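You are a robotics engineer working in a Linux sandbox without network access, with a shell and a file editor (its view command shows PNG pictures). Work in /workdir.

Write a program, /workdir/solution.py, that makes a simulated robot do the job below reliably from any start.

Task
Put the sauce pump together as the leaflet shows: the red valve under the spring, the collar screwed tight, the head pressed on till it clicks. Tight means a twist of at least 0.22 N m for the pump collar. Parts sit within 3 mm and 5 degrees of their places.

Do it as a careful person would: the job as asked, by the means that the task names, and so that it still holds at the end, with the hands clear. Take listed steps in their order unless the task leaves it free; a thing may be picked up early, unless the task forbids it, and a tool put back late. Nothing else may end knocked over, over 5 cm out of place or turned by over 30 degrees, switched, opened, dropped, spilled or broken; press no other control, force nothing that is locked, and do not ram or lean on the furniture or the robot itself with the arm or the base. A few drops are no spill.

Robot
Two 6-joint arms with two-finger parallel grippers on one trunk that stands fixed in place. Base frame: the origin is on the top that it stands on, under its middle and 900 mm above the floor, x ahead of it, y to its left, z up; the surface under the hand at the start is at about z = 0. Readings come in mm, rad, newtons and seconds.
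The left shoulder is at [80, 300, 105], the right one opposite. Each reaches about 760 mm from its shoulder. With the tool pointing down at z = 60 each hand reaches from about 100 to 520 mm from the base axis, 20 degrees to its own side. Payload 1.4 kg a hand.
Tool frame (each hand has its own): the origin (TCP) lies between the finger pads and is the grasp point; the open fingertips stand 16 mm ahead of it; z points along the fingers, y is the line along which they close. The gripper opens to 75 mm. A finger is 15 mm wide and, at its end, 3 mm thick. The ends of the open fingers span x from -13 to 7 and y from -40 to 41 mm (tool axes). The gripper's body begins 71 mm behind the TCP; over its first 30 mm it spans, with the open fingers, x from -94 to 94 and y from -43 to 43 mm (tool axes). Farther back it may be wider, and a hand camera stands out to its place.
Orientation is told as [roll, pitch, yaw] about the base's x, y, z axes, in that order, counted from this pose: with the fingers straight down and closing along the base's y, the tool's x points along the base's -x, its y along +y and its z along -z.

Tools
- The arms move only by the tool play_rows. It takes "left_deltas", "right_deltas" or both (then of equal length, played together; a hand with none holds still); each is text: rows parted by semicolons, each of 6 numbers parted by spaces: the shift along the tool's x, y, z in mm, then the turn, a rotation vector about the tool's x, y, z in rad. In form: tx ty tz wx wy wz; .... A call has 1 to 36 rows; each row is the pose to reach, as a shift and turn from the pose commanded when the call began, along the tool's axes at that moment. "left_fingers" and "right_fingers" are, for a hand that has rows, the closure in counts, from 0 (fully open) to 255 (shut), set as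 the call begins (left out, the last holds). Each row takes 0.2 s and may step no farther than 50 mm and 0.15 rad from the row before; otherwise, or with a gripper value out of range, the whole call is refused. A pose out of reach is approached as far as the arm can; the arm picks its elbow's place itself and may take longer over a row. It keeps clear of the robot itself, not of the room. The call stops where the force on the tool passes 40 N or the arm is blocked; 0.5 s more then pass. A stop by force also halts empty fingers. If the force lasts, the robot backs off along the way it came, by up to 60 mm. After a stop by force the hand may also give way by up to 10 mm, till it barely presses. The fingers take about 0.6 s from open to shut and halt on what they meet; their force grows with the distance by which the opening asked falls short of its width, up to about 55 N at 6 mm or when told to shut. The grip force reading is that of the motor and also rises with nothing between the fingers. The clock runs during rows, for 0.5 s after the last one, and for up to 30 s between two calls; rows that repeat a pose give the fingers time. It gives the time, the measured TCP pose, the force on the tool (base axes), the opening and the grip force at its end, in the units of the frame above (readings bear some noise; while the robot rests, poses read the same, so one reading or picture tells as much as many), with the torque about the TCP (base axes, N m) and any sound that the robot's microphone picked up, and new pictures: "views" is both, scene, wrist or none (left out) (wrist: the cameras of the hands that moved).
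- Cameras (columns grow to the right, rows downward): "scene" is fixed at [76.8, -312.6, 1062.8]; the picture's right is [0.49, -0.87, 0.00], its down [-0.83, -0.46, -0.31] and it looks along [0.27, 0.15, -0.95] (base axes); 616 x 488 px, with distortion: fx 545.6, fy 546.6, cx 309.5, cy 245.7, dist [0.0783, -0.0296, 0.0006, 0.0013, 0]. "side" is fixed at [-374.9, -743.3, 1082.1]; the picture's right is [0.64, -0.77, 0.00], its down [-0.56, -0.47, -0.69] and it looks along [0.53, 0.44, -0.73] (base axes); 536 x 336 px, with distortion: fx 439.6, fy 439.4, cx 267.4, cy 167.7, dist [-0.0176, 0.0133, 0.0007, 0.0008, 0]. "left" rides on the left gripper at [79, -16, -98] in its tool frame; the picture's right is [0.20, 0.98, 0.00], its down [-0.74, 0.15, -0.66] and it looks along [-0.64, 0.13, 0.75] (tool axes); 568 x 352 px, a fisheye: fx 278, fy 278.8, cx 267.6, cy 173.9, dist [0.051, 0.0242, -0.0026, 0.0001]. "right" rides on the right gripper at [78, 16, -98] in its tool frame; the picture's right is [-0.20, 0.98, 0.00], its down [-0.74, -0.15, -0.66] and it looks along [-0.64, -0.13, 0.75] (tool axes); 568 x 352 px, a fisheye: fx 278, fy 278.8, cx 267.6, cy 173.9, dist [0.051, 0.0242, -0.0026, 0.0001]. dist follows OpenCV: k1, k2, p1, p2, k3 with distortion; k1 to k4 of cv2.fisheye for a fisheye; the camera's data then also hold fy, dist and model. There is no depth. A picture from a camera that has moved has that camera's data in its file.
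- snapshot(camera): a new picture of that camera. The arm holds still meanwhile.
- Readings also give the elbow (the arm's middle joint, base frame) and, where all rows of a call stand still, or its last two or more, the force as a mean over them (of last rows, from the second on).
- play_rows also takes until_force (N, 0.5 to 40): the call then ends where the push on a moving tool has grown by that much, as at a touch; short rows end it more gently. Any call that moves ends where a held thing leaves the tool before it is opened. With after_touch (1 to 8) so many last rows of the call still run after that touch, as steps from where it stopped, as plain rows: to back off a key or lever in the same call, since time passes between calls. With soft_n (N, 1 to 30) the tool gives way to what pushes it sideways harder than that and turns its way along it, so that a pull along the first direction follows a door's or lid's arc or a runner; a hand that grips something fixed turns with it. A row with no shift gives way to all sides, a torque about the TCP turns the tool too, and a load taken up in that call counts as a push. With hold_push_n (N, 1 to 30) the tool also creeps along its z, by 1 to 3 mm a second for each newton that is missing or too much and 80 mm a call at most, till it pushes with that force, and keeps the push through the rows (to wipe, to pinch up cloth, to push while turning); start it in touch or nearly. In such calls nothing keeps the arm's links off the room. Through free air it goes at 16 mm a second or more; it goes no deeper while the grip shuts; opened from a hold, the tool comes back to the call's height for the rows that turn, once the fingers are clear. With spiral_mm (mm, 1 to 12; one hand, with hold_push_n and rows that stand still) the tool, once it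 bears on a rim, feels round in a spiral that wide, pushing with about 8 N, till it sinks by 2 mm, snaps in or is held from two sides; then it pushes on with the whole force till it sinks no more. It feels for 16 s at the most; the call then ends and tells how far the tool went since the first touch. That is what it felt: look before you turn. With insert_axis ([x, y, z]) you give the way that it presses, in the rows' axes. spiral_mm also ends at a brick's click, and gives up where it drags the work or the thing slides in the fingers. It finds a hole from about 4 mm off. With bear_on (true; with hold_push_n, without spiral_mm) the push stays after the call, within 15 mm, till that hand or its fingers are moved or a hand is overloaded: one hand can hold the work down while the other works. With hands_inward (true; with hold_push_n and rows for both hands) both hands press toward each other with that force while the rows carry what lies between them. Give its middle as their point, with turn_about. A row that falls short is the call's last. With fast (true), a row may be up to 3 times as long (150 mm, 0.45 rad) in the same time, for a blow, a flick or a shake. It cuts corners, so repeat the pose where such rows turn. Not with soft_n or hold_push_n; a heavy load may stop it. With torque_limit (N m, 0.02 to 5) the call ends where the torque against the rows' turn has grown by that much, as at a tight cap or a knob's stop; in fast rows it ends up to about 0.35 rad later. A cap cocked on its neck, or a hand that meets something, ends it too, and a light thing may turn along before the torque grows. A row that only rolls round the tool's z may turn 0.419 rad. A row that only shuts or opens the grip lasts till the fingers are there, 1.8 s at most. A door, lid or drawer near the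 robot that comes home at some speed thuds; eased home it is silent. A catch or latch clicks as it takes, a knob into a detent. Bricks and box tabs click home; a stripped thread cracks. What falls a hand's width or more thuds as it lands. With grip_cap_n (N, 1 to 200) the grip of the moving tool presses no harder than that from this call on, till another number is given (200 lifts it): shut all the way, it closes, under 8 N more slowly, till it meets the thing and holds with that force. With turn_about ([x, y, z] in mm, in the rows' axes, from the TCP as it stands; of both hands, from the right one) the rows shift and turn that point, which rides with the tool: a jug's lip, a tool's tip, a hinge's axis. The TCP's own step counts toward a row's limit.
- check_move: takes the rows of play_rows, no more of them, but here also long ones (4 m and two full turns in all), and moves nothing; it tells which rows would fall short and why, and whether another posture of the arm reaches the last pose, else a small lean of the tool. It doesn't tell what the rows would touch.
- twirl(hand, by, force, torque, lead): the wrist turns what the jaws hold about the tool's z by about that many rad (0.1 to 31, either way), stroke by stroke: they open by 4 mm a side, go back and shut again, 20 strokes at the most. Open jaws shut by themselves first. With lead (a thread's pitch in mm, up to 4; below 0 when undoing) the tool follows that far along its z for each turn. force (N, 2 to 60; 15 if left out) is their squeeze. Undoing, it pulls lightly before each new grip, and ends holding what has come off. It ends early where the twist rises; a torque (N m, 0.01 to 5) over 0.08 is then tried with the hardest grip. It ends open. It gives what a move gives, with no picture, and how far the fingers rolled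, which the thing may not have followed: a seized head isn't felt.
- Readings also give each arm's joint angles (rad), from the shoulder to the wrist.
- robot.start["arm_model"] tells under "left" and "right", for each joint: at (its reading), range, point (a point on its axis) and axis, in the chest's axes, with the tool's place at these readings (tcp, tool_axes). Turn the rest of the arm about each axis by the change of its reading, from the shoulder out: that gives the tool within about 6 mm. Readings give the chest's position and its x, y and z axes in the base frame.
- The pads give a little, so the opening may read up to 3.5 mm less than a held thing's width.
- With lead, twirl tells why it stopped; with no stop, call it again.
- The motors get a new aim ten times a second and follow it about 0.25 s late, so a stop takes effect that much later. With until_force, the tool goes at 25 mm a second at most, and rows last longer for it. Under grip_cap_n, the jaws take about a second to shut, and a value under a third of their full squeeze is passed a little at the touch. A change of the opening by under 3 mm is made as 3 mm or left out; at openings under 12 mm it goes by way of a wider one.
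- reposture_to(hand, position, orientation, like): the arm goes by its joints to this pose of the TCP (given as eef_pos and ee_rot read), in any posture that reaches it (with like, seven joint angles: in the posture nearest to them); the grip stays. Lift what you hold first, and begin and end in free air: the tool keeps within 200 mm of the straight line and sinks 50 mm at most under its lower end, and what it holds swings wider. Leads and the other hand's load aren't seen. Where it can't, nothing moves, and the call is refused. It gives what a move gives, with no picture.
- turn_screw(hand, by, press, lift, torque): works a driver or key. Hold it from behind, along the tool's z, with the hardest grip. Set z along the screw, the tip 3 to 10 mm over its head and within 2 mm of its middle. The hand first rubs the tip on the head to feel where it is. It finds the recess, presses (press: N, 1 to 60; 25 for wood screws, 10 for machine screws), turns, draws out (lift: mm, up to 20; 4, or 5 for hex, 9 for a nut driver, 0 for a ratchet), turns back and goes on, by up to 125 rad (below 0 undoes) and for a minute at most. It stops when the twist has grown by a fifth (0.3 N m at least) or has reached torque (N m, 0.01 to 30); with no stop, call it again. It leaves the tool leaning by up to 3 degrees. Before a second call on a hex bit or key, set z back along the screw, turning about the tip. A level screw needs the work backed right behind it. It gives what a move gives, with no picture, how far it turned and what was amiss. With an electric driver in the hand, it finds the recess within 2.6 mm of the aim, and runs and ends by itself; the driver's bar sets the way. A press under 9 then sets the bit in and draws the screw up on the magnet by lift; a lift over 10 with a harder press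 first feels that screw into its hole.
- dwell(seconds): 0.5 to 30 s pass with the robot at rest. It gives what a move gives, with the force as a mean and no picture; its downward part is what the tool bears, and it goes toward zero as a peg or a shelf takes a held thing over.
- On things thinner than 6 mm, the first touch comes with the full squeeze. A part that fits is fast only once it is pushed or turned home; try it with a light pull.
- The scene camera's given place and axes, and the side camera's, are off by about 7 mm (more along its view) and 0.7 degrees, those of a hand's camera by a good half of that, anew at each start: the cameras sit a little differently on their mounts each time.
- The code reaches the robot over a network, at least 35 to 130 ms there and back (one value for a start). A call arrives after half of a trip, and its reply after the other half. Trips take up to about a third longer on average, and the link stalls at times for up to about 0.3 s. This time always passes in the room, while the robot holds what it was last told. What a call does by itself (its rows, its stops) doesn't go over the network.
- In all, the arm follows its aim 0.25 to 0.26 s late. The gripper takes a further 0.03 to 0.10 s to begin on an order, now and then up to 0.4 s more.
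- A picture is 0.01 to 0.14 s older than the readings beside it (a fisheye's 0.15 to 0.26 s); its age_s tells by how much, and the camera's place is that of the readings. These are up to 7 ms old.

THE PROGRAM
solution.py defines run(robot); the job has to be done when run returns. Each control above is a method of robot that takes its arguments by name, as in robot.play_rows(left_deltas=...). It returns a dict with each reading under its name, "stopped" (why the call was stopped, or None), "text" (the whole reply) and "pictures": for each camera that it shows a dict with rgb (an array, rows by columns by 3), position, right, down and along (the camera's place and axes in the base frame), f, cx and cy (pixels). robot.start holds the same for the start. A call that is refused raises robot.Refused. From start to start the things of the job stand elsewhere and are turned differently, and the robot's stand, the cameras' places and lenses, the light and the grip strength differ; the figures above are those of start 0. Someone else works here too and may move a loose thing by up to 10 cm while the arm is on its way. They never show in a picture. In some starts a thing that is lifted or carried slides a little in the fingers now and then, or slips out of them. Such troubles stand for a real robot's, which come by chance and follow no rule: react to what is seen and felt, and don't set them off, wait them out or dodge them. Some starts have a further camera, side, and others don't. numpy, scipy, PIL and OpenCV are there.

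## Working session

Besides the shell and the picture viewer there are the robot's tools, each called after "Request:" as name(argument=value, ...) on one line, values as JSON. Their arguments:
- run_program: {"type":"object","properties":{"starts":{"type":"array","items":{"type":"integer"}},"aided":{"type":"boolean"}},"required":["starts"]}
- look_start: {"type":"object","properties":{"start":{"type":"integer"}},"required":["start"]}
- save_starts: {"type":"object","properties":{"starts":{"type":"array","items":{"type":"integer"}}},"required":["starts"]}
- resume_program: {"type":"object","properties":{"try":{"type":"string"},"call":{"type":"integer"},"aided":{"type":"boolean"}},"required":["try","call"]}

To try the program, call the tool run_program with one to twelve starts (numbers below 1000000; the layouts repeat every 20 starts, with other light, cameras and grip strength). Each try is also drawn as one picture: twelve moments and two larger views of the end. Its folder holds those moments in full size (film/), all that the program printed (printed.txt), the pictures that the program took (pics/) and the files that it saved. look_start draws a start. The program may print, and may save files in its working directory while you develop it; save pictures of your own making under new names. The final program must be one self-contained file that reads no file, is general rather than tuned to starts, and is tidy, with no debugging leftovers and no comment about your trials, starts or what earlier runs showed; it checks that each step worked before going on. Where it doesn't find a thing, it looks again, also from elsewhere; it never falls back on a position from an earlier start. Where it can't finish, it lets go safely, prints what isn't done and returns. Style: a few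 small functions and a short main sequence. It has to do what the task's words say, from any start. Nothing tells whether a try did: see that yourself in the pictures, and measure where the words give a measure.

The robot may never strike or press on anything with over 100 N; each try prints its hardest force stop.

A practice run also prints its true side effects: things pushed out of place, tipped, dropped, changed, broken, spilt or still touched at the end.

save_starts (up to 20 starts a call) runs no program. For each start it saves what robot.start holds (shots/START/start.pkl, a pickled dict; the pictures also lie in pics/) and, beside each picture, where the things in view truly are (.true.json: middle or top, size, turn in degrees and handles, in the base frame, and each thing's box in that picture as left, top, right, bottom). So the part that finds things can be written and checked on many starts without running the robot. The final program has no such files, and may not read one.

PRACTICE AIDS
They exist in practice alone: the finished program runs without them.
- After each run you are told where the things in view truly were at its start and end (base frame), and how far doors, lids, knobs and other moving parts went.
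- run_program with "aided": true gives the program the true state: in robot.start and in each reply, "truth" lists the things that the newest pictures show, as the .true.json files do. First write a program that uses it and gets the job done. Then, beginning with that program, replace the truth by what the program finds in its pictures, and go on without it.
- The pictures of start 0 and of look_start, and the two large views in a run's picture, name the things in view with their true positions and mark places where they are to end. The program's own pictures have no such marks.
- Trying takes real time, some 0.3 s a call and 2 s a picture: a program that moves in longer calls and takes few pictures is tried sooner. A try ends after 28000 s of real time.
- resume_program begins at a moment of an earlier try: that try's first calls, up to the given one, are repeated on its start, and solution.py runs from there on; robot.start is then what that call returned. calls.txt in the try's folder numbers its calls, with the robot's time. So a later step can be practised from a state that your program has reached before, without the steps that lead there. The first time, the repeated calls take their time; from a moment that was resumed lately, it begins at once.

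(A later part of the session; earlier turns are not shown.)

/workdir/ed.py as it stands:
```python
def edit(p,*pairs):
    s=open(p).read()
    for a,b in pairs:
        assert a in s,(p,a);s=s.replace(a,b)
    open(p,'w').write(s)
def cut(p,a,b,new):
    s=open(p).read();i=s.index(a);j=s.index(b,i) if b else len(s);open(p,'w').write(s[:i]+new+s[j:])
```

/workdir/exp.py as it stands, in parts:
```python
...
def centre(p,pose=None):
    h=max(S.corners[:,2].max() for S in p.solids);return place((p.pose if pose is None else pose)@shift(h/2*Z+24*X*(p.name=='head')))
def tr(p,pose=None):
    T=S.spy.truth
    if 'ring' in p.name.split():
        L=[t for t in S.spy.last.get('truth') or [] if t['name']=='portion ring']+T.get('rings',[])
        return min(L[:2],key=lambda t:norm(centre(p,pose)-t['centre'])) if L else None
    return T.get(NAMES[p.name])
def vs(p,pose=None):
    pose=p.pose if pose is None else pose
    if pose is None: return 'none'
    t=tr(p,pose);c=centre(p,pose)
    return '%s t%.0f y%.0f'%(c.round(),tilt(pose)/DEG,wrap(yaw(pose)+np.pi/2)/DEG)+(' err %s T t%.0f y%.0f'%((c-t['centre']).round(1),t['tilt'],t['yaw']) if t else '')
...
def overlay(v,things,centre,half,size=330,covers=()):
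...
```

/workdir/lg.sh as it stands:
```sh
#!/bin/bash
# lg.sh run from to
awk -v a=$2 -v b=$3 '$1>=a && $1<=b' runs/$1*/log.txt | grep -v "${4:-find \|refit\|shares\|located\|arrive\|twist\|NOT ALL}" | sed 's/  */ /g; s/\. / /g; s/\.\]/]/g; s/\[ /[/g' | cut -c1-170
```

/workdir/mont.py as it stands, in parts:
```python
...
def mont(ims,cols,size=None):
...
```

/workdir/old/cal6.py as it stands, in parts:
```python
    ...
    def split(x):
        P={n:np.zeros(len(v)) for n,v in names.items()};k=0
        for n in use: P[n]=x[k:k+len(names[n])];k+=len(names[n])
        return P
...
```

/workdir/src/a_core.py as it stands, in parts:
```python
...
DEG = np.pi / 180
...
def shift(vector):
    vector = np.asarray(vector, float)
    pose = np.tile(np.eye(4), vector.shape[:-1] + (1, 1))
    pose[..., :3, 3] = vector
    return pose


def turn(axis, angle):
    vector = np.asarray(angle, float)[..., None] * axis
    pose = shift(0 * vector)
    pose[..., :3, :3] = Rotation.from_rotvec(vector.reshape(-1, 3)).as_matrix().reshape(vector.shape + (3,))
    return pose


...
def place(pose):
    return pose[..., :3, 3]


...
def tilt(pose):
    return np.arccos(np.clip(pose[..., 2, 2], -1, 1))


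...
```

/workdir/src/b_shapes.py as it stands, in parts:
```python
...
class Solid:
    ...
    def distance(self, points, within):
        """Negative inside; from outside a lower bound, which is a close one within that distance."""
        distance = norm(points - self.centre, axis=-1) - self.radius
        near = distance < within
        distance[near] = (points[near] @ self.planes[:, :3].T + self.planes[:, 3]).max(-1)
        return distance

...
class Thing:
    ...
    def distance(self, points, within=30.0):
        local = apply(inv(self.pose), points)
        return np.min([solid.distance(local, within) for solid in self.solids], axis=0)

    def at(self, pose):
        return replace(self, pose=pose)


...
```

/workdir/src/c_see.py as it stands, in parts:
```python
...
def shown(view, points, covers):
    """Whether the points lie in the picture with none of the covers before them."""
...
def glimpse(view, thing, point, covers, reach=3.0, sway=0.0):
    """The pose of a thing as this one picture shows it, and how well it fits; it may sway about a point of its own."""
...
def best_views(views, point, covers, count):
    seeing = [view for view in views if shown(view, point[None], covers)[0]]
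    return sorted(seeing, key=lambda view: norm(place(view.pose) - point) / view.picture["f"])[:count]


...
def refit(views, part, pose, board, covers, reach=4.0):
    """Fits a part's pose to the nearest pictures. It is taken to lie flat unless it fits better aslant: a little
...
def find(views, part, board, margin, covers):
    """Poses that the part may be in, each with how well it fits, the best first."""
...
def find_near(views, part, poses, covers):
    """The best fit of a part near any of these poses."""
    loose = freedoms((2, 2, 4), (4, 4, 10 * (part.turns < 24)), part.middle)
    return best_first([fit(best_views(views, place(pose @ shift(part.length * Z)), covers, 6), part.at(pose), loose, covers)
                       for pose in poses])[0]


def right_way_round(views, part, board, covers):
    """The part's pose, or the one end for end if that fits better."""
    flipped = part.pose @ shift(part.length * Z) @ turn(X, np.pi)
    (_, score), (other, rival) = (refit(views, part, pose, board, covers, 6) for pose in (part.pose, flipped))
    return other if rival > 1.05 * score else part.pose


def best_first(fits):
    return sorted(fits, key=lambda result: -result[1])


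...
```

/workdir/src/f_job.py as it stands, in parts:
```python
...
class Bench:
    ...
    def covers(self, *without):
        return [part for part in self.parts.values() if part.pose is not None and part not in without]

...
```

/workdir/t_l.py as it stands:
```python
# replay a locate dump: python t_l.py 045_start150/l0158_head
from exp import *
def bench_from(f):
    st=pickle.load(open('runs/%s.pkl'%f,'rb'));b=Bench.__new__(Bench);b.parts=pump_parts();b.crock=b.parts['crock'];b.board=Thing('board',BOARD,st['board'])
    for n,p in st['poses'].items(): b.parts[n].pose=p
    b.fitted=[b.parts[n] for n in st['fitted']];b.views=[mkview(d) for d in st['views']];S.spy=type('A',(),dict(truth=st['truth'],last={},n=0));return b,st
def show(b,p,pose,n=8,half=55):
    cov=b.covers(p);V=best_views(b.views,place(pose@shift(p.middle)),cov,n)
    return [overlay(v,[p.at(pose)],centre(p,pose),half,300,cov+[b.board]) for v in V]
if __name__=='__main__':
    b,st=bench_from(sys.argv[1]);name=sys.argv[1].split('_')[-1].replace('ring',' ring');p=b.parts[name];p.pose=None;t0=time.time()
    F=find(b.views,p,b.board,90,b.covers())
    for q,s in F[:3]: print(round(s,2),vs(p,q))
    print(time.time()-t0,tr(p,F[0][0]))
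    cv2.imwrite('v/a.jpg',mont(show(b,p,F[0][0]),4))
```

```bash
cd /workdir && cat exp.py | cut -c1-260; ls runs | tail -30; ls runs/055_start*/*.pkl | grep "/l0\|/l[0-9]" | wc -l; ls runs/*/l*_barrel.pkl | wc -l; df -h /workdir | tail -1
```

```text
# dev harness: logging, truth, dumps
import dev,traceback,copy,resource
from dev import *
NAMES={'crock':'sauce crock','lid':'crock lid','barrel':'pump barrel','valve':'foot valve','spring':'return spring','plunger':'pump plunger','collar':'pump collar','head':'pump head'}
S=type('S',(),dict(spy=None,f=None,depth=0,n=0))
def log(*a):
    if S.f is None: S.f=open('log.txt','a')
    print('%4d'%(S.spy.n if S.spy else 0)+' '*S.depth,*['%.2f'%x if isinstance(x,(float,np.floating)) else np.array2string(x,precision=1) if isinstance(x,np.ndarray) else x for x in a],file=S.f,flush=True)
class Spy:
    def __init__(s,robot): s.r=robot;s.start=robot.start;s.Refused=robot.Refused;s.truth={};s.n=0;s.t=0;s.note(robot.start);S.spy=s
    def note(s,r):
        if 'left_eef_pos' not in r and not r.get('pictures'): s.last=dict(r,truth=s.last.get('truth'));return
        rings=[t for t in r.get('truth') or [] if t['name']=='portion ring']
        if len(rings)==2: s.truth['rings']=rings
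        for t in r.get('truth') or []: s.truth[t['name']]=t
        s.last=r;s.t=r.get('time_s',s.t)
    def __getattr__(s,n):
        if n.startswith('__'): raise AttributeError(n)
        def f(**k):
            if s.t>getattr(S,'until',1e9): S.until=1e9;raise KeyboardInterrupt('out of time')
            r=getattr(s.r,n)(**k);s.n+=1;s.note(r);pickle.dump((s.n,n,k,{a:b for a,b in r.items() if a not in('pictures','truth')}),open('calls.pkl','ab'))
            if any(w in r['text'] for w in('heard','sound','click','thud','crack')): log('HEARD',[l[:80] for l in r['text'].split('\n') if any(w in l for w in('heard','sound','click','thud','crack'))],{k:v for k,v in r.items() if 'sound' in k or 'heard' in k})
            if r.get('stopped'): log('STOP',r['stopped'][:150])
            return r
        return f
def true_pose(part,t):
    h=max(S.corners[:,2].max() for S in part.solids);y=t['yaw']*DEG
    M=shift(t['centre'])@turn(Z,y-90*DEG*(part.name in('crock','head')))@shift(-h/2*Z)
    return M@shift(-24*X) if part.name=='head' else M
def centre(p,pose=None):
    h=max(S.corners[:,2].max() for S in p.solids);return place((p.pose if pose is None else pose)@shift(h/2*Z+24*X*(p.name=='head')))
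def tr(p,pose=None):
    T=S.spy.truth
    if 'ring' in p.name.split():
        L=[t for t in S.spy.last.get('truth') or [] if t['name']=='portion ring']+T.get('rings',[])
        return min(L[:2],key=lambda t:norm(centre(p,pose)-t['centre'])) if L else None
    return T.get(NAMES[p.name])
def vs(p,pose=None):
    pose=p.pose if pose is None else pose
    if pose is None: return 'none'
    t=tr(p,pose);c=centre(p,pose)
    return '%s t%.0f y%.0f'%(c.round(),tilt(pose)/DEG,wrap(yaw(pose)+np.pi/2)/DEG)+(' err %s T t%.0f y%.0f'%((c-t['centre']).round(1),t['tilt'],t['yaw']) if t else '')
def rel(p):
    t=tr(p);c=S.spy.truth.get('sauce crock')
    if not t or not c: return ''
    h=max(S.corners[:,2].max() for S in p.solids);d=np.subtract(t['centre'],c['centre'])+[0,0,50-h/2]
    if p.name=='head': d=d-turn(Z,(t['yaw']-90)*DEG)[:3,0]*24
    return 'TRUE %s t%.0f dy%.0f'%(d.round(),t['tilt'],wrap(t['yaw']-c['yaw'],90 if p.name=='lid' else 360))
def slim(v): return dict(v.__dict__,hands=dict(v.hands))
def vdump(views,name='views.pkl'): pickle.dump([slim(v) for v in views],open(name,'wb'))
def mkview(d):
    v=View(d['camera'],d['picture'],d['pose'],d['joints'],d['hands'],d.get('balance',np.ones(3)));v.__dict__.update(d);return v
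def vload(name): return [mkview(d) for d in pickle.load(open(name,'rb'))]
def dump(b,name,views=True,**k):
    st=dict(models={n:(a.drawn_mount,a.model.error,a.slack,a.extra,a.load and a.load.name,a.hold) for n,a in b.rig.arms.items()},scene=b.rig.scene_error,balance=b.rig.balance,board=b.board.pose,poses={n:p.pose for n,p in b.parts.items()},fitted=[p.name for p i
    pickle.dump(st,open(name,'wb'))
def restore(b,name):
    st=pickle.load(open(name,'rb'))
    for n,a in b.rig.arms.items():
        a.drawn_mount,e,a.slack,a.extra,l,a.hold=st['models'][n];a.aim=a.joints();a.model=ArmModel(a.side,a.drawn_mount,e);a.load=l and b.parts[l]
    b.rig.scene_error=st['scene'];b.rig.balance=st['balance'];b.board=Thing('board',BOARD,st['board']);b.fixtures=fixtures(b.board)
    for n,p in st['poses'].items(): b.parts[n].pose=p
    b.floor=st.get('floor') or b.crock.pose[2,3];b.rig.up=b.crock.pose[:3,2]
    b.fitted=[b.parts[n] for n in st['fitted']];b.views=[mkview(d) for d in st['views']];return st
def resume(robot,path):
    spy=Spy(robot);spy.start=dict(robot.start,pictures=pickle.load(open('/workdir/shots/0/start.pkl','rb'))['pictures'])
    b=Bench(spy);st=restore(b,'/workdir/runs/'+path);spy.n=st['n'];spy.truth=dict(st['truth'],**spy.truth);return b
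def oops():
    t=traceback.format_exc().strip().split('\n');m=('OOPS',[l.strip().split('/')[-1].replace('.py", line','').replace(', in','') for l in t if l.strip().startswith('File') and 'exp.py' not in l][-5:],t[-1]);print(*m);log(*m)
def overlay(v,things,centre,half,size=330,covers=()):
    c=np.array(centre,float);d=c-place(v.pose);r=unit(np.cross(d,Z));u=unit(np.cross(r,d))
    a,b=np.meshgrid(np.linspace(-half,half,size),np.linspace(half,-half,size))
    im=cv2.remap(v.picture['rgb'][:,:,::-1],v.project(c+a[...,None]*r+b[...,None]*u).astype(np.float32),None,cv2.INTER_CUBIC)
    for t,col in zip(things,((0,255,0),(0,0,255),(255,0,255),(0,255,255))):
        for _,loc,_,_ in t.outline(place(v.pose)):
            P=apply(t.pose,loc);P=P[shown(v,P,list(covers)+[o for o in things if o is not t])]-place(v.pose);P=P*((d@d)/(P@d))[:,None]-d
            for x,y in zip(P@r,P@u): cv2.circle(im,(int(round((x/half+1)*(size-1)/2)),int(round((1-y/half)*(size-1)/2))),1,col,-1)
    return im
def hook(owner,name,after=None,before=None):
    fn=getattr(owner,name,None)
    if fn is None: return
    def g(*a,**k):
        if before: before(*a,**k)
        S.depth+=1
        try: r=fn(*a,**k)
        finally: S.depth-=1
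        if after:
            try: after(r,*a,**k)
            except Exception: log('hook failed',name,traceback.format_exc()[-300:])
        return r
    setattr(owner,name,g)
def limit(n):
    S.count=getattr(S,'count',0)+(n=='free_hands')
    if S.count>getattr(S,'most',4): raise KeyboardInterrupt('too many troubles')
def trace():
    G=[];F=[]
    hook(dev,'glimpse',lambda r,v,t,p,c,*a,**k:G.append((v,t,r,p,c)))
    hook(dev,'fit',lambda r,V,t,*a,**k:F.__setitem__(slice(None),[r[1]]))
    def show(b,part,target,c,half):
        m,_,cov=landmark(b,target);V=b.views[-2:];p0=V[1].pose;V[1].move_to(S.cam)
        cv2.imwrite('s%04d_%s.jpg'%(S.spy.n,part.name.replace(' ','')),mont([overlay(v,[part,m],c,half,300,[x for x in cov if x is not part]) for v in V],2));V[1].move_to(p0)
    def scs(): return ' '.join('%.2f/%.2f'%(r[0][1],r[1][1]) for r in S.R)
    def sight_(r,b,arm,gate,**k):
        part=arm.load;t=b.parts[gate.target];h=gate.other;c=place(t.pose@shift(h*Z));show(b,part,t,c+5*Z,80 if part.name=='lid' else 46);p=shift(gate.own*Z)
        log('sight',t.name,scs(),'at',offset(b,part,gate),'t%.1f'%(tilt(inv(b.crock.pose)@part.pose)/DEG),'y%.1f'%(yaw(inv(b.crock.pose)@part.pose)/DEG) if part.turns<24 else '','dp',place(part.pose@p)-place(S.pre['poses'][part.name]@p),'dt',c-place(S.pre['pos
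    def inspect_(r,b,arm,part):
        t=b.parts[part.gates[-1].target];part.name=='head' or show(b,part,t,place(b.crock.pose@shift((part.seat+part.length+110)/2*Z)),75);L=inv(b.crock.pose)@part.pose
        log('INSPECT',scs(),place(L),'t%.1f y%.1f'%(tilt(L)/DEG,yaw(L)/DEG),rel(part),'L'+rel(b.parts['lid'])[4:],'crock',vs(b.crock)[-42:])
    def presight(b,arm,gate,**k): S.pre=dict(poses={n:p.pose for n,p in b.parts.items()},hold=arm.hold,fitted=[p.name for p in b.fitted],part=(arm.load or gate).name,gate=arm.load and arm.load.gates.index(gate),k=k);S.b=b;S.R=[]
    hook(dev,'sight',sight_,presight);hook(dev,'inspect',inspect_,presight)
    hook(dev,'fit_pair',lambda r,*a,**k:S.R.append(r))
    hook(dev,'both_views',lambda r,*a:pickle.dump(dict(S.pre,views=[slim(v) for v in r]),open('s%04d.pkl'%S.spy.n,'wb')))
    hook(View,'move_to',before=lambda v,p:setattr(S,'cam',v.pose))
    def watch_(r,b,arm,h,*a):
        t=place(b.crock.pose@shift(h*Z));o=b.rig.other(arm);e=place(o.pose()@o.model.mount)-t
        log('watch d%.0f down %.0f off-y %.0f'%(norm(e),np.arcsin(unit(e)[2])/DEG,np.arccos(abs(unit(e[:2])@unit(arm.pose()[:2,1])))/DEG))
    hook(dev,'watch',watch_)
    hook(Rig,'allows',lambda r,rig,arm,*a:r or log('NOT ALLOWED',arm.name,S.spy.last.get('text','')[:170]))
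    def lid_(r,b):
        L=inv(r[1])@r[0];log('LID',scs(),place(L),'t%.1f y%.1f'%(tilt(L)/DEG,yaw(L)/DEG),rel(b.parts['lid']),'stand',vs(b.crock,r[1])[-42:]);V=b.views[-2:]
        cv2.imwrite('s%04d_LID.jpg'%S.spy.n,mont([overlay(v,[b.parts['lid'].at(r[0]),b.crock.at(r[1])],place(r[1]@shift(80*Z)),105,300) for v in V],2));dump(b,'k%04d.pkl'%S.spy.n,False,V=[slim(v) for v in V],pre=S.pre3,floor=b.floor)
    hook(Bench,'find_lid',lid_,lambda b:(setattr(S,'R',[]),setattr(S,'pre3',{n:q.pose for n,q in b.parts.items()})))
    def spout_(r,b,h):
        L=inv(b.parts['lid'].pose)@h.pose;V=b.views[-2:];log('SPOUT',scs(),'y%.1f'%(yaw(L)/DEG),rel(h),'L'+rel(b.parts['lid'])[4:],'down',[int(np.arcsin(unit(place(v.pose-h.pose))[2])/DEG) for v in V])
        dump(b,'p%04d.pkl'%S.spy.n,False,V=[slim(v) for v in V],pre=S.pre4)
    hook(dev,'find_spout',spout_,lambda b,h:(setattr(S,'R0',S.R),setattr(S,'R',[]),setattr(S,'pre4',h.pose),log('side y%.1f'%(yaw(inv(b.crock.pose)@h.pose)/DEG))))
    hook(dev,'firm_place',lambda r,*a:log('firm place',None if r is None else place(r)))
    hook(dev,'stand_firm',lambda r,b,c:log('FIRM',r,vs(c)))
    hook(Bench,'find_pump',lambda r,b:log('pump',vs(b.crock)))
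    def appr(r,b,arm,tool,t,c,p):
        v,t,(m,sc),p,c=G[-1];cv2.imwrite('s%04d_app.jpg'%S.spy.n,overlay(v,[t.at(m)],place(t.pose@shift(p)),60,300,c));log('approach',arm.name,t.name,sc,place(r))
    hook(dev,'approach',appr)
    for n in('bring','press','push_again','free_hands','set_down'): hook(dev,n,before=lambda b,*a,n=n:(log(n.upper()),limit(n),n in('press','push_again') and dump(b,'b%04d_%s.pkl'%(S.spy.n,n),False)))
    hook(Bench,'survey_again',before=lambda b,p:(log('SURVEY'),setattr(S,'pre2',{n:q.pose for n,q in b.parts.items()})))
    hook(Bench,'locate',before=lambda b,p,hints=(),**k:S.spy.n>150 and dump(b,'l%04d_%s.pkl'%(S.spy.n,p.name.replace(' ','')),hints=hints,pre=getattr(S,'pre2',0)))
    hook(dev,'refit',lambda r,V,p,*a:S.depth<3 and S.spy.n>150 and log('refit',p.name,r[1]))
    hook(dev,'screw_tight',before=lambda b,p:dump(b,'b%04d_screw.pkl'%S.spy.n,False))
    def twist(r,rig,c,**k):
        if getattr(S,'tw',0):
            a=rig.arms['left' if 'left_deltas' in k else 'right'];log('twist',a.reading('torque').round(2).tolist(),'yaw %.0f z %.1f'%(yaw(a.pose())/DEG,a.at(PINCH)[2]),a.reading('ft_force'))
    hook(Rig,'call',twist);hook(dev,'turn_stroke',lambda *a:setattr(S,'tw',0),lambda *a:setattr(S,'tw',1))
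    hook(Arm,'arrive',lambda r,a,p,t,o=0:log('arrive %.0f'%o,a.at(p)-t+o*a.rig.up,'F %.0f'%a.push()))
    hook(dev,'enter',lambda r,*a:log('ENTER',r))
    hook(Arm,'wiggle',lambda r,a,p,*rad:log('wiggle',rad,a.at(p)-S.p,a.reading('ft_force')),lambda a,p,*k:setattr(S,'p',a.at(p)))
    hook(dev,'plan_carry',lambda r,b,p:log('plan',p.name,r[1],r[0].arm.name,'score',r[0].score,'lean %.0f h %.0f end t%.0f'%(np.arccos(-r[0].tool[2,2])/DEG,place(r[0].tool@shift(PINCH))[2],tilt(r[0].end)/DEG),vs(p)))
    hook(dev,'close_on',lambda r,arm,t,w:log('closed',arm.opening(),w))
    hook(dev,'mount',before=lambda b,p,*a:(dump(b,'b%04d_%s.pkl'%(S.spy.n,p.name.replace(' ',''))),log('MOUNT',p.name,'cpu %.0f t %.0f mem %d'%(time.process_time(),S.spy.t,resource.getrusage(0).ru_maxrss/1000))))
    hook(dev,'insert',before=lambda b,a,e:dump(b,'b%04d_insert.pkl'%S.spy.n,False,spin=e))
    hook(Arm,'lower',lambda r,arm,goal,point,force,*a:log('lower f%.0f left %.1f maxF %.0f'%(force,r,S.F),arm.reading('ft_force'),'off',(place(arm.pose()@shift(point))-place(goal@shift(point)))[:2]),lambda *a:setattr(S,'F',0))
    hook(Arm,'push',lambda r,a:setattr(S,'F',max(getattr(S,'F',0),r)))
    hook(Bench,'locate',lambda r,b,p,*a,**k:log('located',p.name,vs(p)))
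    hook(dev,'find',lambda r,V,p,*a:log('find',p.name,[(place(q)[:2].round().tolist(),round(float(s),2)) for q,s in r[:3]]))
    hook(Bench,'find_label',lambda r,b:log('label',vs(b.crock)))
    hook(dev,'label_shares',lambda r,*a:log('shares',(r*10).round()))
    hook(dev,'screw_tight',lambda r,b,p:log('screwed',r.reading('torque')))
    init=Trouble.__init__;Trouble.__init__=lambda s,m:(init(s,m),log('TROUBLE',m))[0]
def verdict(b):
    for c in('scene','left','right'): b.rig.look(c)
    if S.spy.truth: log('END',*['%s %s;'%(n,rel(p)[5:]) for n,p in b.parts.items() if p.pose is not None and n!='crock'])

def calls(run):
    f=open('/workdir/runs/%s/calls.pkl'%run,'rb');L=[]
    while True:
        try: L.append(pickle.load(f))
        except EOFError: return L
def pic_of(run,n):
    k=[c[0] for c in calls(run) if c[1]=='snapshot'].index(n)
    return [f for f in sorted(glob.glob('/workdir/runs/%s/pics/*.png'%run),key=lambda f:int(f.split('/')[-1].split('_')[0])) if '/000_' not in f][k]
050_start252
050_start272
050_start292
051_start252
051_start272
051_start312
052_start241
052_start244
052_start245
052_start246
052_start247
052_start249
052_start251
052_start257
052_start332
052_start352
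054_start360
054_start361
054_start362
054_start363
054_start364
054_start365
054_start366
054_start367
054_start368
054_start369
055_start245
055_start332
055_start360
055_start368
37
59
/dev/vda        252G   21G   61G  25% /
```

```bash
cd /workdir && cat > t_d.py <<'EOF'
from t_l import *
import glob
def per_view(views,part,pose,covers,n=6):
    V=best_views(views,place(pose@shift(part.middle)),covers,n)
    return np.array([glimpse(v,part.at(pose),part.middle,covers,3.0,3.0)[1] for v in V])
files=sorted(glob.glob('runs/*/l*_%s.pkl'%sys.argv[1]))
for f in files:
    f=f[5:-4]
    try: b,st=bench_from(f)
    except Exception as e: print(f,'skip');continue
    p=b.parts[sys.argv[1]];p.pose=None;cov=b.covers()
    F=find(b.views,p,b.board,90,cov)
    if len(st.get('hints',())): F.append(find_near(b.views,p,st['hints'],cov+[b.board]))
    if not F: continue
    pose,s=best_first(F)[0];t=tr(p,pose)
    if t is None or norm(centre(p,pose)-t['centre'])>15 or centre(p,pose)[2]>90: continue
    fl=pose@shift(p.length*Z)@turn(X,np.pi)
    (a,sa),(c,sc)=(refit(b.views,p,q,b.board,cov,6) for q in(pose,fl))
    A,C=(per_view(b.views,p,q,cov+[b.board]) for q in(a,c))
    print(f,len(b.views),'s%.2f joint %.2f/%.2f per %.2f/%.2f'%(s,sa,sc,A.mean(),C.mean()),(A*100).round().astype(int)[:4],(C*100).round().astype(int)[:4],'t%.0f/%.0f'%(tilt(pose)/DEG,t['tilt']),flush=True)
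EOF
timeout 560 python t_d.py barrel 2>&1 | cut -c1-150
```

```text
016_start19/log_barrel skip
039_start118/l0203_barrel 9 s0.25 joint 0.25/0.35 per 0.31/0.41 [36 19 36] [37 45] t63/131
039_start118/l0283_barrel 9 s0.24 joint 0.25/0.27 per 0.32/0.43 [35 37 23 34] [39 42 49] t56/131
042_start123/l0327_barrel 9 s0.55 joint 0.39/0.33 per 0.44/0.39 [42 29 59] [31 47] t78/80
042_start123/l0353_barrel 9 s0.59 joint 0.39/0.33 per 0.45/0.39 [47 29 60] [32 46] t80/80
042_start128/l0170_barrel 9 s0.47 joint 0.48/0.35 per 0.51/0.42 [54 39 54 57] [50 31 45] t90/88
045_start144/l0232_barrel 2 s0.52 joint 0.39/0.46 per 0.68/0.49 [72 65] [43 56] t86/88
045_start146/l0151_barrel 30 s0.41 joint 0.41/0.34 per 0.54/0.31 [60 60 51 62] [20 36 35 27] t0/0
045_start148/l0154_barrel 2 s0.45 joint 0.38/0.39 per 0.62/0.44 [53 71] [44 44] t88/88
045_start149/l0342_barrel 2 s0.52 joint 0.46/0.30 per 0.58/0.32 [63 52] [34 30] t1/0
045_start156/l0244_barrel 2 s0.48 joint 0.43/0.41 per 0.58/0.44 [58 58] [40 49] t87/88
046_start175/l0358_barrel 9 s0.38 joint 0.38/0.30 per 0.57/0.42 [68 63 44 57] [51 36 35 41] t90/88
046_start175/l0397_barrel 2 s0.48 joint 0.44/0.32 per 0.60/0.43 [67 52] [46 39] t87/88
046_start175/l0447_barrel 9 s0.35 joint 0.36/0.29 per 0.56/0.37 [62 66 52 45] [50 31 46 29] t90/97
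047_start184/l0155_barrel 2 s0.52 joint 0.39/0.39 per 0.62/0.41 [67 57] [42 41] t87/88
047_start188/l0217_barrel 2 s0.51 joint 0.39/0.38 per 0.61/0.42 [61 62] [42 41] t87/88
047_start189/l0179_barrel 2 s0.59 joint 0.50/0.31 per 0.62/0.32 [62 61] [32 32] t1/0
047_start190/l0229_barrel 2 s0.54 joint 0.50/0.48 per 0.62/0.50 [68 56] [48 51] t88/88
047_start192/l0248_barrel 9 s0.52 joint 0.51/0.32 per 0.63/0.39 [59 62 70 66] [28 34 49 45] t1/0
047_start192/l0318_barrel 9 s0.56 joint 0.56/0.32 per 0.63/0.39 [60 66 66 66] [26 35 51 43] t0/0
047_start192/l0387_barrel 9 s0.52 joint 0.52/0.31 per 0.62/0.37 [60 62 68 64] [23 36 51 40] t1/0
047_start192/l0455_barrel 9 s0.50 joint 0.50/0.29 per 0.64/0.39 [61 61 67 68] [24 37 51 45] t0/0
047_start192/l0525_barrel 9 s0.52 joint 0.52/0.30 per 0.62/0.38 [63 63 69 60] [25 37 52 39] t1/0
047_start196/l0151_barrel 2 s0.52 joint 0.47/0.47 per 0.63/0.49 [64 62] [43 55] t87/88
048_start204/l0193_barrel 2 s0.53 joint 0.40/0.45 per 0.68/0.48 [65 71] [45 51] t87/88
048_start209/l0157_barrel 2 s0.58 joint 0.51/0.34 per 0.63/0.33 [64 61] [34 32] t1/0
049_start228/l0155_barrel 2 s0.54 joint 0.46/0.43 per 0.64/0.42 [69 60] [42 43] t87/88
049_start230/l0219_barrel 2 s0.44 joint 0.44/0.31 per 0.61/0.44 [67 55] [49 39] t90/88
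049_start232/l0493_barrel 2 s0.47 joint 0.44/0.28 per 0.58/0.39 [52 64] [42 35] t1/0
049_start232/l0523_barrel 2 s0.59 joint 0.55/0.29 per 0.67/0.35 [63 71] [35 35] t1/0
049_start232/l0553_barrel 2 s0.47 joint 0.44/0.28 per 0.57/0.38 [54 60] [41 36] t1/0
049_start232/l0583_barrel 2 s0.58 joint 0.53/0.29 per 0.64/0.37 [62 67] [39 36] t1/0
049_start232/l0614_barrel 2 s0.48 joint 0.45/0.30 per 0.60/0.36 [55 66] [34 39] t1/0
049_start232/l0645_barrel 2 s0.52 joint 0.47/0.31 per 0.60/0.37 [65 55] [40 34] t1/0
049_start232/l0675_barrel 2 s0.46 joint 0.43/0.29 per 0.67/0.40 [64 70] [43 36] t1/0
049_start232/l0708_barrel 2 s0.50 joint 0.47/0.28 per 0.65/0.39 [61 69] [40 37] t1/0
049_start232/l0740_barrel 2 s0.58 joint 0.54/0.30 per 0.65/0.33 [63 67] [33 33] t1/0
049_start232/l0772_barrel 2 s0.47 joint 0.45/0.29 per 0.58/0.37 [54 62] [41 33] t1/0
049_start232/l0802_barrel 2 s0.49 joint 0.46/0.28 per 0.66/0.42 [64 68] [47 36] t1/0
049_start232/l0833_barrel 2 s0.59 joint 0.55/0.30 per 0.67/0.37 [67 66] [39 35] t1/0
052_start245/l0251_barrel 9 s0.50 joint 0.51/0.33 per 0.57/0.35 [57 52 62] [33 40 33] t0/0
052_start249/l0195_barrel 8 s0.37 joint 0.37/0.25 per 0.47/0.28 [40 52 24 66] [21 30 23 24] t95/95
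052_start249/l0236_barrel 2 s0.35 joint 0.33/0.21 per 0.57/0.40 [59 54] [47 33] t89/88
055_start368/l0224_barrel 2 s0.54 joint 0.42/0.45 per 0.63/0.46 [56 69] [41 51] t87/88
055_start368/l0307_barrel 9 s0.48 joint 0.48/0.41 per 0.62/0.51 [72 69 61 60] [58 50 36 51] t90/88
```

```bash
cd /workdir && cat > p1.py <<'EOF'
from ed import *
cut('src/c_see.py','def right_way_round','def best_first','''def right_way_round(views, part, board, covers):
    """The part's pose, or the one end for end if the pictures, each by itself, show that better."""
    near = best_views(views, place(part.pose @ shift(part.middle)), covers, 6)
    flipped, _ = refit(views, part, part.pose @ shift(part.length * Z) @ turn(X, np.pi), board, covers, 6)
    own, other = (sum(glimpse(view, part.at(pose), part.middle, covers + [board], 3, 3)[1] for view in near)
                  for pose in (part.pose, flipped))
    return flipped if other > 1.1 * own else part.pose


''')
edit('src/c_see.py',('''    seeing = [view for view in views if shown(view, point[None], covers)[0]]
''','''    apart = [cover for cover in covers if cover.distance(point[None])[0] > 0]
    seeing = [view for view in views if shown(view, point[None], apart)[0]]
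'''))
EOF
python p1.py && cat > t_d.py <<'EOF'
from t_l import *
import glob
for name in sys.argv[1:]:
  for f in sorted(glob.glob('runs/*/l*_%s.pkl'%name)):
    f=f[5:-4]
    try: b,st=bench_from(f)
    except Exception as e: continue
    p=b.parts[name];p.pose=None;cov=b.covers()
    F=find(b.views,p,b.board,90,cov)
    if len(st.get('hints',())): F.append(find_near(b.views,p,st['hints'],cov+[b.board]))
    if not F: continue
    pose,s=best_first(F)[0];t=tr(p,pose)
    if t is None: continue
    if norm(centre(p,pose)-t['centre'])>15 or centre(p,pose)[2]>90: print(f,'s%.2f'%s,vs(p,pose));continue
    near=best_views(b.views,place(pose@shift(p.middle)),cov,6)
    fl,_=refit(b.views,p,pose@shift(p.length*Z)@turn(X,np.pi),b.board,cov,6)
    A,C=(np.mean([glimpse(v,p.at(q),p.middle,cov+[b.board],3,3)[1] for v in near]) for q in(pose,fl))
    print(f,len(b.views),'s%.2f per %.2f/%.2f'%(s,A,C),'t%.0f/%.0f'%(tilt(pose)/DEG,t['tilt']),flush=True)
EOF
(timeout 560 python t_d.py collar > o1.txt 2>&1 &  timeout 560 python t_d.py plunger head > o2.txt 2>&1; wait); cut -c1-130 o1.txt o2.txt
```

```text
039_start105/l0885_collar s0.15 [ 343. -257.  221.] t1 y79 err [ -25.9 -113.2  155.3] T t136 y49
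039_start105/l0976_collar s0.15 [ 425. -138.   37.] t90 y-155 err [  8.6   0.6 -14.6] T t121 y32
039_start105/l1038_collar s0.11 [ 393. -177.   35.] t90 y-146 err [-23.3 -38.9 -17.3] T t122 y30
039_start105/l1127_collar s0.16 [ 465. -213.   32.] t79 y31 err [-39.3 -17.4 -12.7] T t127 y-39
045_start146/l0151_collar 30 s0.44 per 0.61/0.32 t0/0
045_start149/l0234_collar 30 s0.36 per 0.31/0.21 t7/0
045_start149/l0671_collar 9 s0.31 per 0.39/0.25 t0/0
046_start161/l0496_collar 9 s0.54 per 0.64/0.31 t0/0
046_start161/l0539_collar 9 s0.50 per 0.63/0.34 t1/0
046_start161/l0582_collar 9 s0.49 per 0.61/0.37 t1/0
046_start161/l0629_collar 9 s0.52 per 0.65/0.40 t1/0
046_start165/l0758_collar 9 s0.45 per 0.55/0.31 t4/0
046_start165/l0805_collar 9 s0.35 per 0.50/0.46 t90/90
046_start165/l0868_collar 2 s0.48 per 0.58/0.55 t91/90
049_start222/l0453_collar 9 s0.37 per 0.56/0.34 t0/0
049_start236/l0498_collar 9 s0.49 per 0.52/0.25 t0/0
052_start352/l0611_collar 2 s0.42 per 0.63/0.38 t1/0
055_start245/l0752_collar s0.27 [ 352. -258.  142.] t3 y98 err [-0.7 -0.8  1.1] T t0 y-20
055_start245/l0926_collar s0.24 [ 318. -224.   17.] t66 y20 err [ -34.7   33.1 -124.2] T t0 y-20
055_start245/l1113_collar s0.19 [ 214. -138.   45.] t81 y105 err [-138.9  118.5  -95.7] T t0 y-20
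055_start245/l1296_collar s0.19 [ 213. -118.   45.] t81 y75 err [-139.8  139.3  -96.3] T t0 y-20
055_start245/l1439_collar s0.20 [192.  -3.  38.] t105 y73 err [-161.3  254.  -102.9] T t0 y-20
055_start332/l1199_collar s0.32 [ 248. -126.  144.] t3 y84 err [ 1.4 -0.2  4.5] T t0 y81
055_start332/l1419_collar s0.07 [409.  54.  34.] t90 y-138 err [ 162.4  180.4 -106. ] T t0 y81
055_start332/l1599_collar s0.12 [409.  53.   6.] t84 y-55 err [ 162.1  178.7 -133.5] T t0 y81
055_start332/l1770_collar s0.23 [188. -22.  30.] t106 y73 err [ -59.4  104.3 -110.2] T t0 y81
055_start332/l1958_collar s0.11 [399.  54.  17.] t6 y90 err [ 151.9  179.9 -123.2] T t0 y81
055_start332/l2143_collar s0.16 [212.  -2.  38.] t82 y106 err [ -34.7  124.2 -102.2] T t0 y81
055_start360/l0752_collar s0.31 [ 233. -180.  192.] t4 y142 err [ 1.5 -4.1 51.4] T t0 y50
055_start360/l0804_collar s0.33 [ 236. -177.  146.] t3 y142 err [ 3.9 -0.6  5. ] T t0 y50
055_start360/l0988_collar s0.23 [ 162. -183.   38.] t84 y91 err [ -69.7   -6.7 -102.5] T t0 y50
055_start368/l0932_collar s0.21 [188. -22.  31.] t105 y74 err [-132.2  217.1 -110. ] T t0 y-169
055_start368/l1106_collar s0.17 [ 212. -110.   36.] t83 y75 err [-107.7  128.8 -105.1] T t0 y-169
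055_start368/l1285_collar s0.12 [500.   5.  23.] t90 y-34 err [ 180.1  244.4 -118. ] T t0 y-169
055_start368/l1474_collar s0.11 [521.  12.  23.] t90 y2 err [ 201.   250.6 -118. ] T t0 y-169
055_start368/l1634_collar s0.16 [ 338. -279.   35.] t90 y-13 err [  17.6  -40.4 -105.7] T t0 y-169
055_start368/l1805_collar s0.14 [ 286. -198.   35.] t90 y-16 err [ -33.7   40.8 -105.9] T t0 y-169
055_start368/l1937_collar s0.34 [  80. -223.   23.] t90 y-101 err [-239.8   15.8 -118.2] T t0 y-169
039_start107/l0555_plunger s0.14 [327.  19. 165.] t1 y-90 err [-3.1  2.9  2.5] T t7 y-163
039_start107/l0653_plunger s0.13 [452. 169.  22.] t90 y-137 err [  87.3  188.5 -147.4] T t6 y-101
046_start160/l0658_plunger s0.20 [ 237. -177.  166.] t6 y38 err [2.9 9.3 3. ] T t6 y-142
046_start171/l0343_plunger 10 s0.21 per 0.25/0.15 t90/94
046_start171/l0531_plunger 2 s0.28 per 0.32/0.16 t93/94
046_start171/l0632_plunger s0.21 [ 328. -149.   23.] t90 y-126 err [-20.7 -78.1 -62.8] T t1 y-73
046_start171/l0787_plunger s0.19 [ 330. -150.   23.] t90 y52 err [-19.3 -78.9 -63. ] T t1 y-73
055_start245/l0573_plunger s0.20 [ 352. -254.  164.] t7 y52 err [-1.6  2.7  3. ] T t1 y-127
055_start332/l0981_plunger s0.20 [ 251. -125.  165.] t3 y84 err [2.9 2.  4.2] T t1 y-95
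055_start360/l0497_plunger s0.20 [ 238. -173.  165.] t1 y67 err [3.9 2.9 4.2] T t0 y-113
055_start368/l0651_plunger s0.19 [ 323. -241.  163.] t2 y45 err [ 3.7 -2.   2.5] T t2 y-134
039_start102/l0180_head 30 s0.31 per 0.48/0.36 t0/0
045_start144/l0832_head 2 s0.44 per 0.53/0.37 t6/0
045_start146/l0151_head 30 s0.36 per 0.51/0.38 t0/0
045_start147/l0180_head 30 s0.45 per 0.60/0.51 t0/0
045_start149/l0240_head 30 s0.40 per 0.52/0.43 t0/0
045_start150/l0158_head 30 s0.29 per 0.37/0.24 t34/33
045_start156/l0846_head 2 s0.30 per 0.36/0.33 t3/0
046_start160/l1036_head 2 s0.50 per 0.59/0.43 t0/0
046_start160/l1108_head 9 s0.51 per 0.56/0.46 t2/0
046_start160/l1158_head 9 s0.46 per 0.51/0.45 t0/0
046_start161/l0915_head 2 s0.41 per 0.56/0.32 t0/0
047_start189/l0867_head 2 s0.38 per 0.50/0.36 t4/0
047_start189/l0924_head 9 s0.43 per 0.51/0.45 t0/0
047_start190/l0896_head 2 s0.48 per 0.56/0.39 t1/0
047_start196/l0891_head 2 s0.44 per 0.55/0.43 t6/0
048_start200/l0899_head 2 s0.50 per 0.57/0.46 t3/0
048_start200/l1053_head s0.34 [ 263. -177.  214.] t4 y84 err [ 3.8 -0.1  1.9] T t2 y85
048_start200/l1318_head s0.06 [ 450. -284.    5.] t13 y52 err [ 194.5 -106.3 -213.8] T t0 y45
048_start201/l0889_head 2 s0.41 per 0.53/0.39 t3/0
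048_start202/l1003_head 2 s0.50 per 0.59/0.47 t0/0
048_start204/l0946_head 2 s0.46 per 0.59/0.39 t0/0
048_start205/l0793_head 2 s0.28 per 0.30/0.23 t0/0
048_start209/l1070_head 2 s0.40 per 0.51/0.38 t0/0
048_start211/l0733_head 2 s0.42 per 0.51/0.41 t4/0
048_start217/l0777_head 2 s0.44 per 0.56/0.40 t0/0
049_start220/l0691_head 2 s0.36 per 0.49/0.39 t5/0
049_start230/l1109_head 2 s0.48 per 0.59/0.39 t2/0
049_start235/l0945_head 2 s0.44 per 0.63/0.41 t4/0
049_start236/l0833_head 2 s0.42 per 0.54/0.41 t5/0
052_start241/l1078_head 2 s0.48 per 0.57/0.43 t5/0
052_start249/l0979_head 2 s0.48 per 0.55/0.41 t3/0
052_start249/l1036_head 9 s0.42 per 0.54/0.44 t0/0
052_start251/l0818_head 2 s0.43 per 0.51/0.40 t6/0
052_start257/l0795_head 2 s0.44 per 0.53/0.40 t6/0
```

```bash
cd /workdir && cat > t_n.py <<'EOF'
from t_l import *
ims=[]
for f in sys.argv[1:]:
    b,st=bench_from(f);name=f.split('_')[-1].replace('ring',' ring');p=b.parts[name];p.pose=None;cov=b.covers()+[b.board]
    H=st['hints'];print(f,len(b.views),len(H),'crock',vs(b.crock))
    R=[find_near(b.views,p,[h],cov) for h in H]
    print('  ',[(int(centre(p,h)[2]),int(centre(p,q)[2]),round(float(s),2)) for h,(q,s) in zip(H,R)])
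    if R:
        q,s=best_first(R)[0];print('  ',vs(p,q))
        V=best_views(b.views,place(q@shift(p.length*Z)),cov,6)
        ims+=[overlay(v,[p.at(q)],centre(p,q),70,220,cov) for v in V]+[np.zeros((220,220,3),np.uint8)]*(6-len(V))
cv2.imwrite('v/a.jpg',mont(ims,6))
EOF
python t_n.py 055_start368/l0932_collar 055_start360/l0752_collar 055_start245/l0752_collar 055_start332/l1199_collar; ./lg.sh 055_start368 880 935 | tail -22;  ./lg.sh 055_start360 700 756 | tail -16
```

```text
055_start368/l0932_collar 9 0 crock [ 321. -239.   64.] t0 y167 err [1.8 0.1 2.1] T t0 y165
   []
055_start360/l0752_collar 9 13 crock [ 235. -178.   68.] t0 y142 err [ 2.3 -2.2  5.7] T t0 y142
   [(173, 170, 0.14), (227, 226, 0.2), (219, 218, 0.22), (211, 209, 0.24), (203, 202, 0.24), (195, 192, 0.31), (187, 183, 0.14), (179, 183, 0.15), (171, 172, 0.13), (163, 163, 0.13), (155, 143, 0.29), (147, 143, 0.29), (139, 144, 0.29)]
   [ 233. -180.  192.] t4 y142 err [ 1.5 -4.1 51.4] T t0 y50
055_start245/l0752_collar 9 13 crock [ 354. -260.   65.] t0 y98 err [ 0.7 -2.2  3.4] T t0 y98
   [(159, 162, 0.11), (225, 224, 0.02), (217, 217, 0.02), (209, 205, 0.08), (201, 205, 0.08), (193, 197, 0.08), (185, 183, 0.05), (177, 167, 0.08), (169, 168, 0.09), (161, 161, 0.11), (153, 141, 0.27), (145, 141, 0.27), (137, 142, 0.27)]
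   [ 352. -258.  142.] t3 y98 err [-0.7 -0.8  1.1] T t0 y-20
055_start332/l1199_collar 9 13 crock [ 247. -125.   67.] t2 y84 err [0.8 1.2 4.9] T t0 y84
   [(168, 169, 0.11), (226, 230, 0.03), (218, 220, 0.07), (210, 206, 0.08), (202, 206, 0.07), (194, 200, 0.08), (186, 176, 0.05), (178, 169, 0.11), (170, 169, 0.11), (162, 169, 0.11), (154, 144, 0.32), (146, 144, 0.32), (138, 144, 0.32)]
   [ 248. -126.  144.] t3 y84 err [ 1.4 -0.2  4.5] T t0 y81
 891 TROUBLE the pump is not where it was
 891 FREE_HANDS
 893 SURVEY
 932 LID 0.25/0.30 [-0.7 0.3 94.5] t1.4 y5.4 TRUE [1 0 94] t0 dy0 stand 64] t0 y162 err [2.3 0.6 1.6] T t0 y165
 932 pump [321 -239 64] t0 y167 err [1.8 0.1 2.1] T t0 y165
 701 lower f8 left 26.5 maxF 9 [0.9 0.5 -0.1] off [1.2 0 ]
 703 TROUBLE TEST collar
 703 FREE_HANDS
 707 SURVEY
 752 LID 0.40/0.46 [-2.2 -1.6 97.2] t2.0 y2.2 TRUE [-1 0 94] t0 dy0 stand 64] t0 y139 err [2.6 0.5 2.5] T t0 y142
 752 pump [235 -178 68] t0 y142 err [2.3 -2.2 5.7] T t0 y142
 752 near collar [232.9 -179.4 179.4] 0.31
 752 PUSH_AGAIN
```

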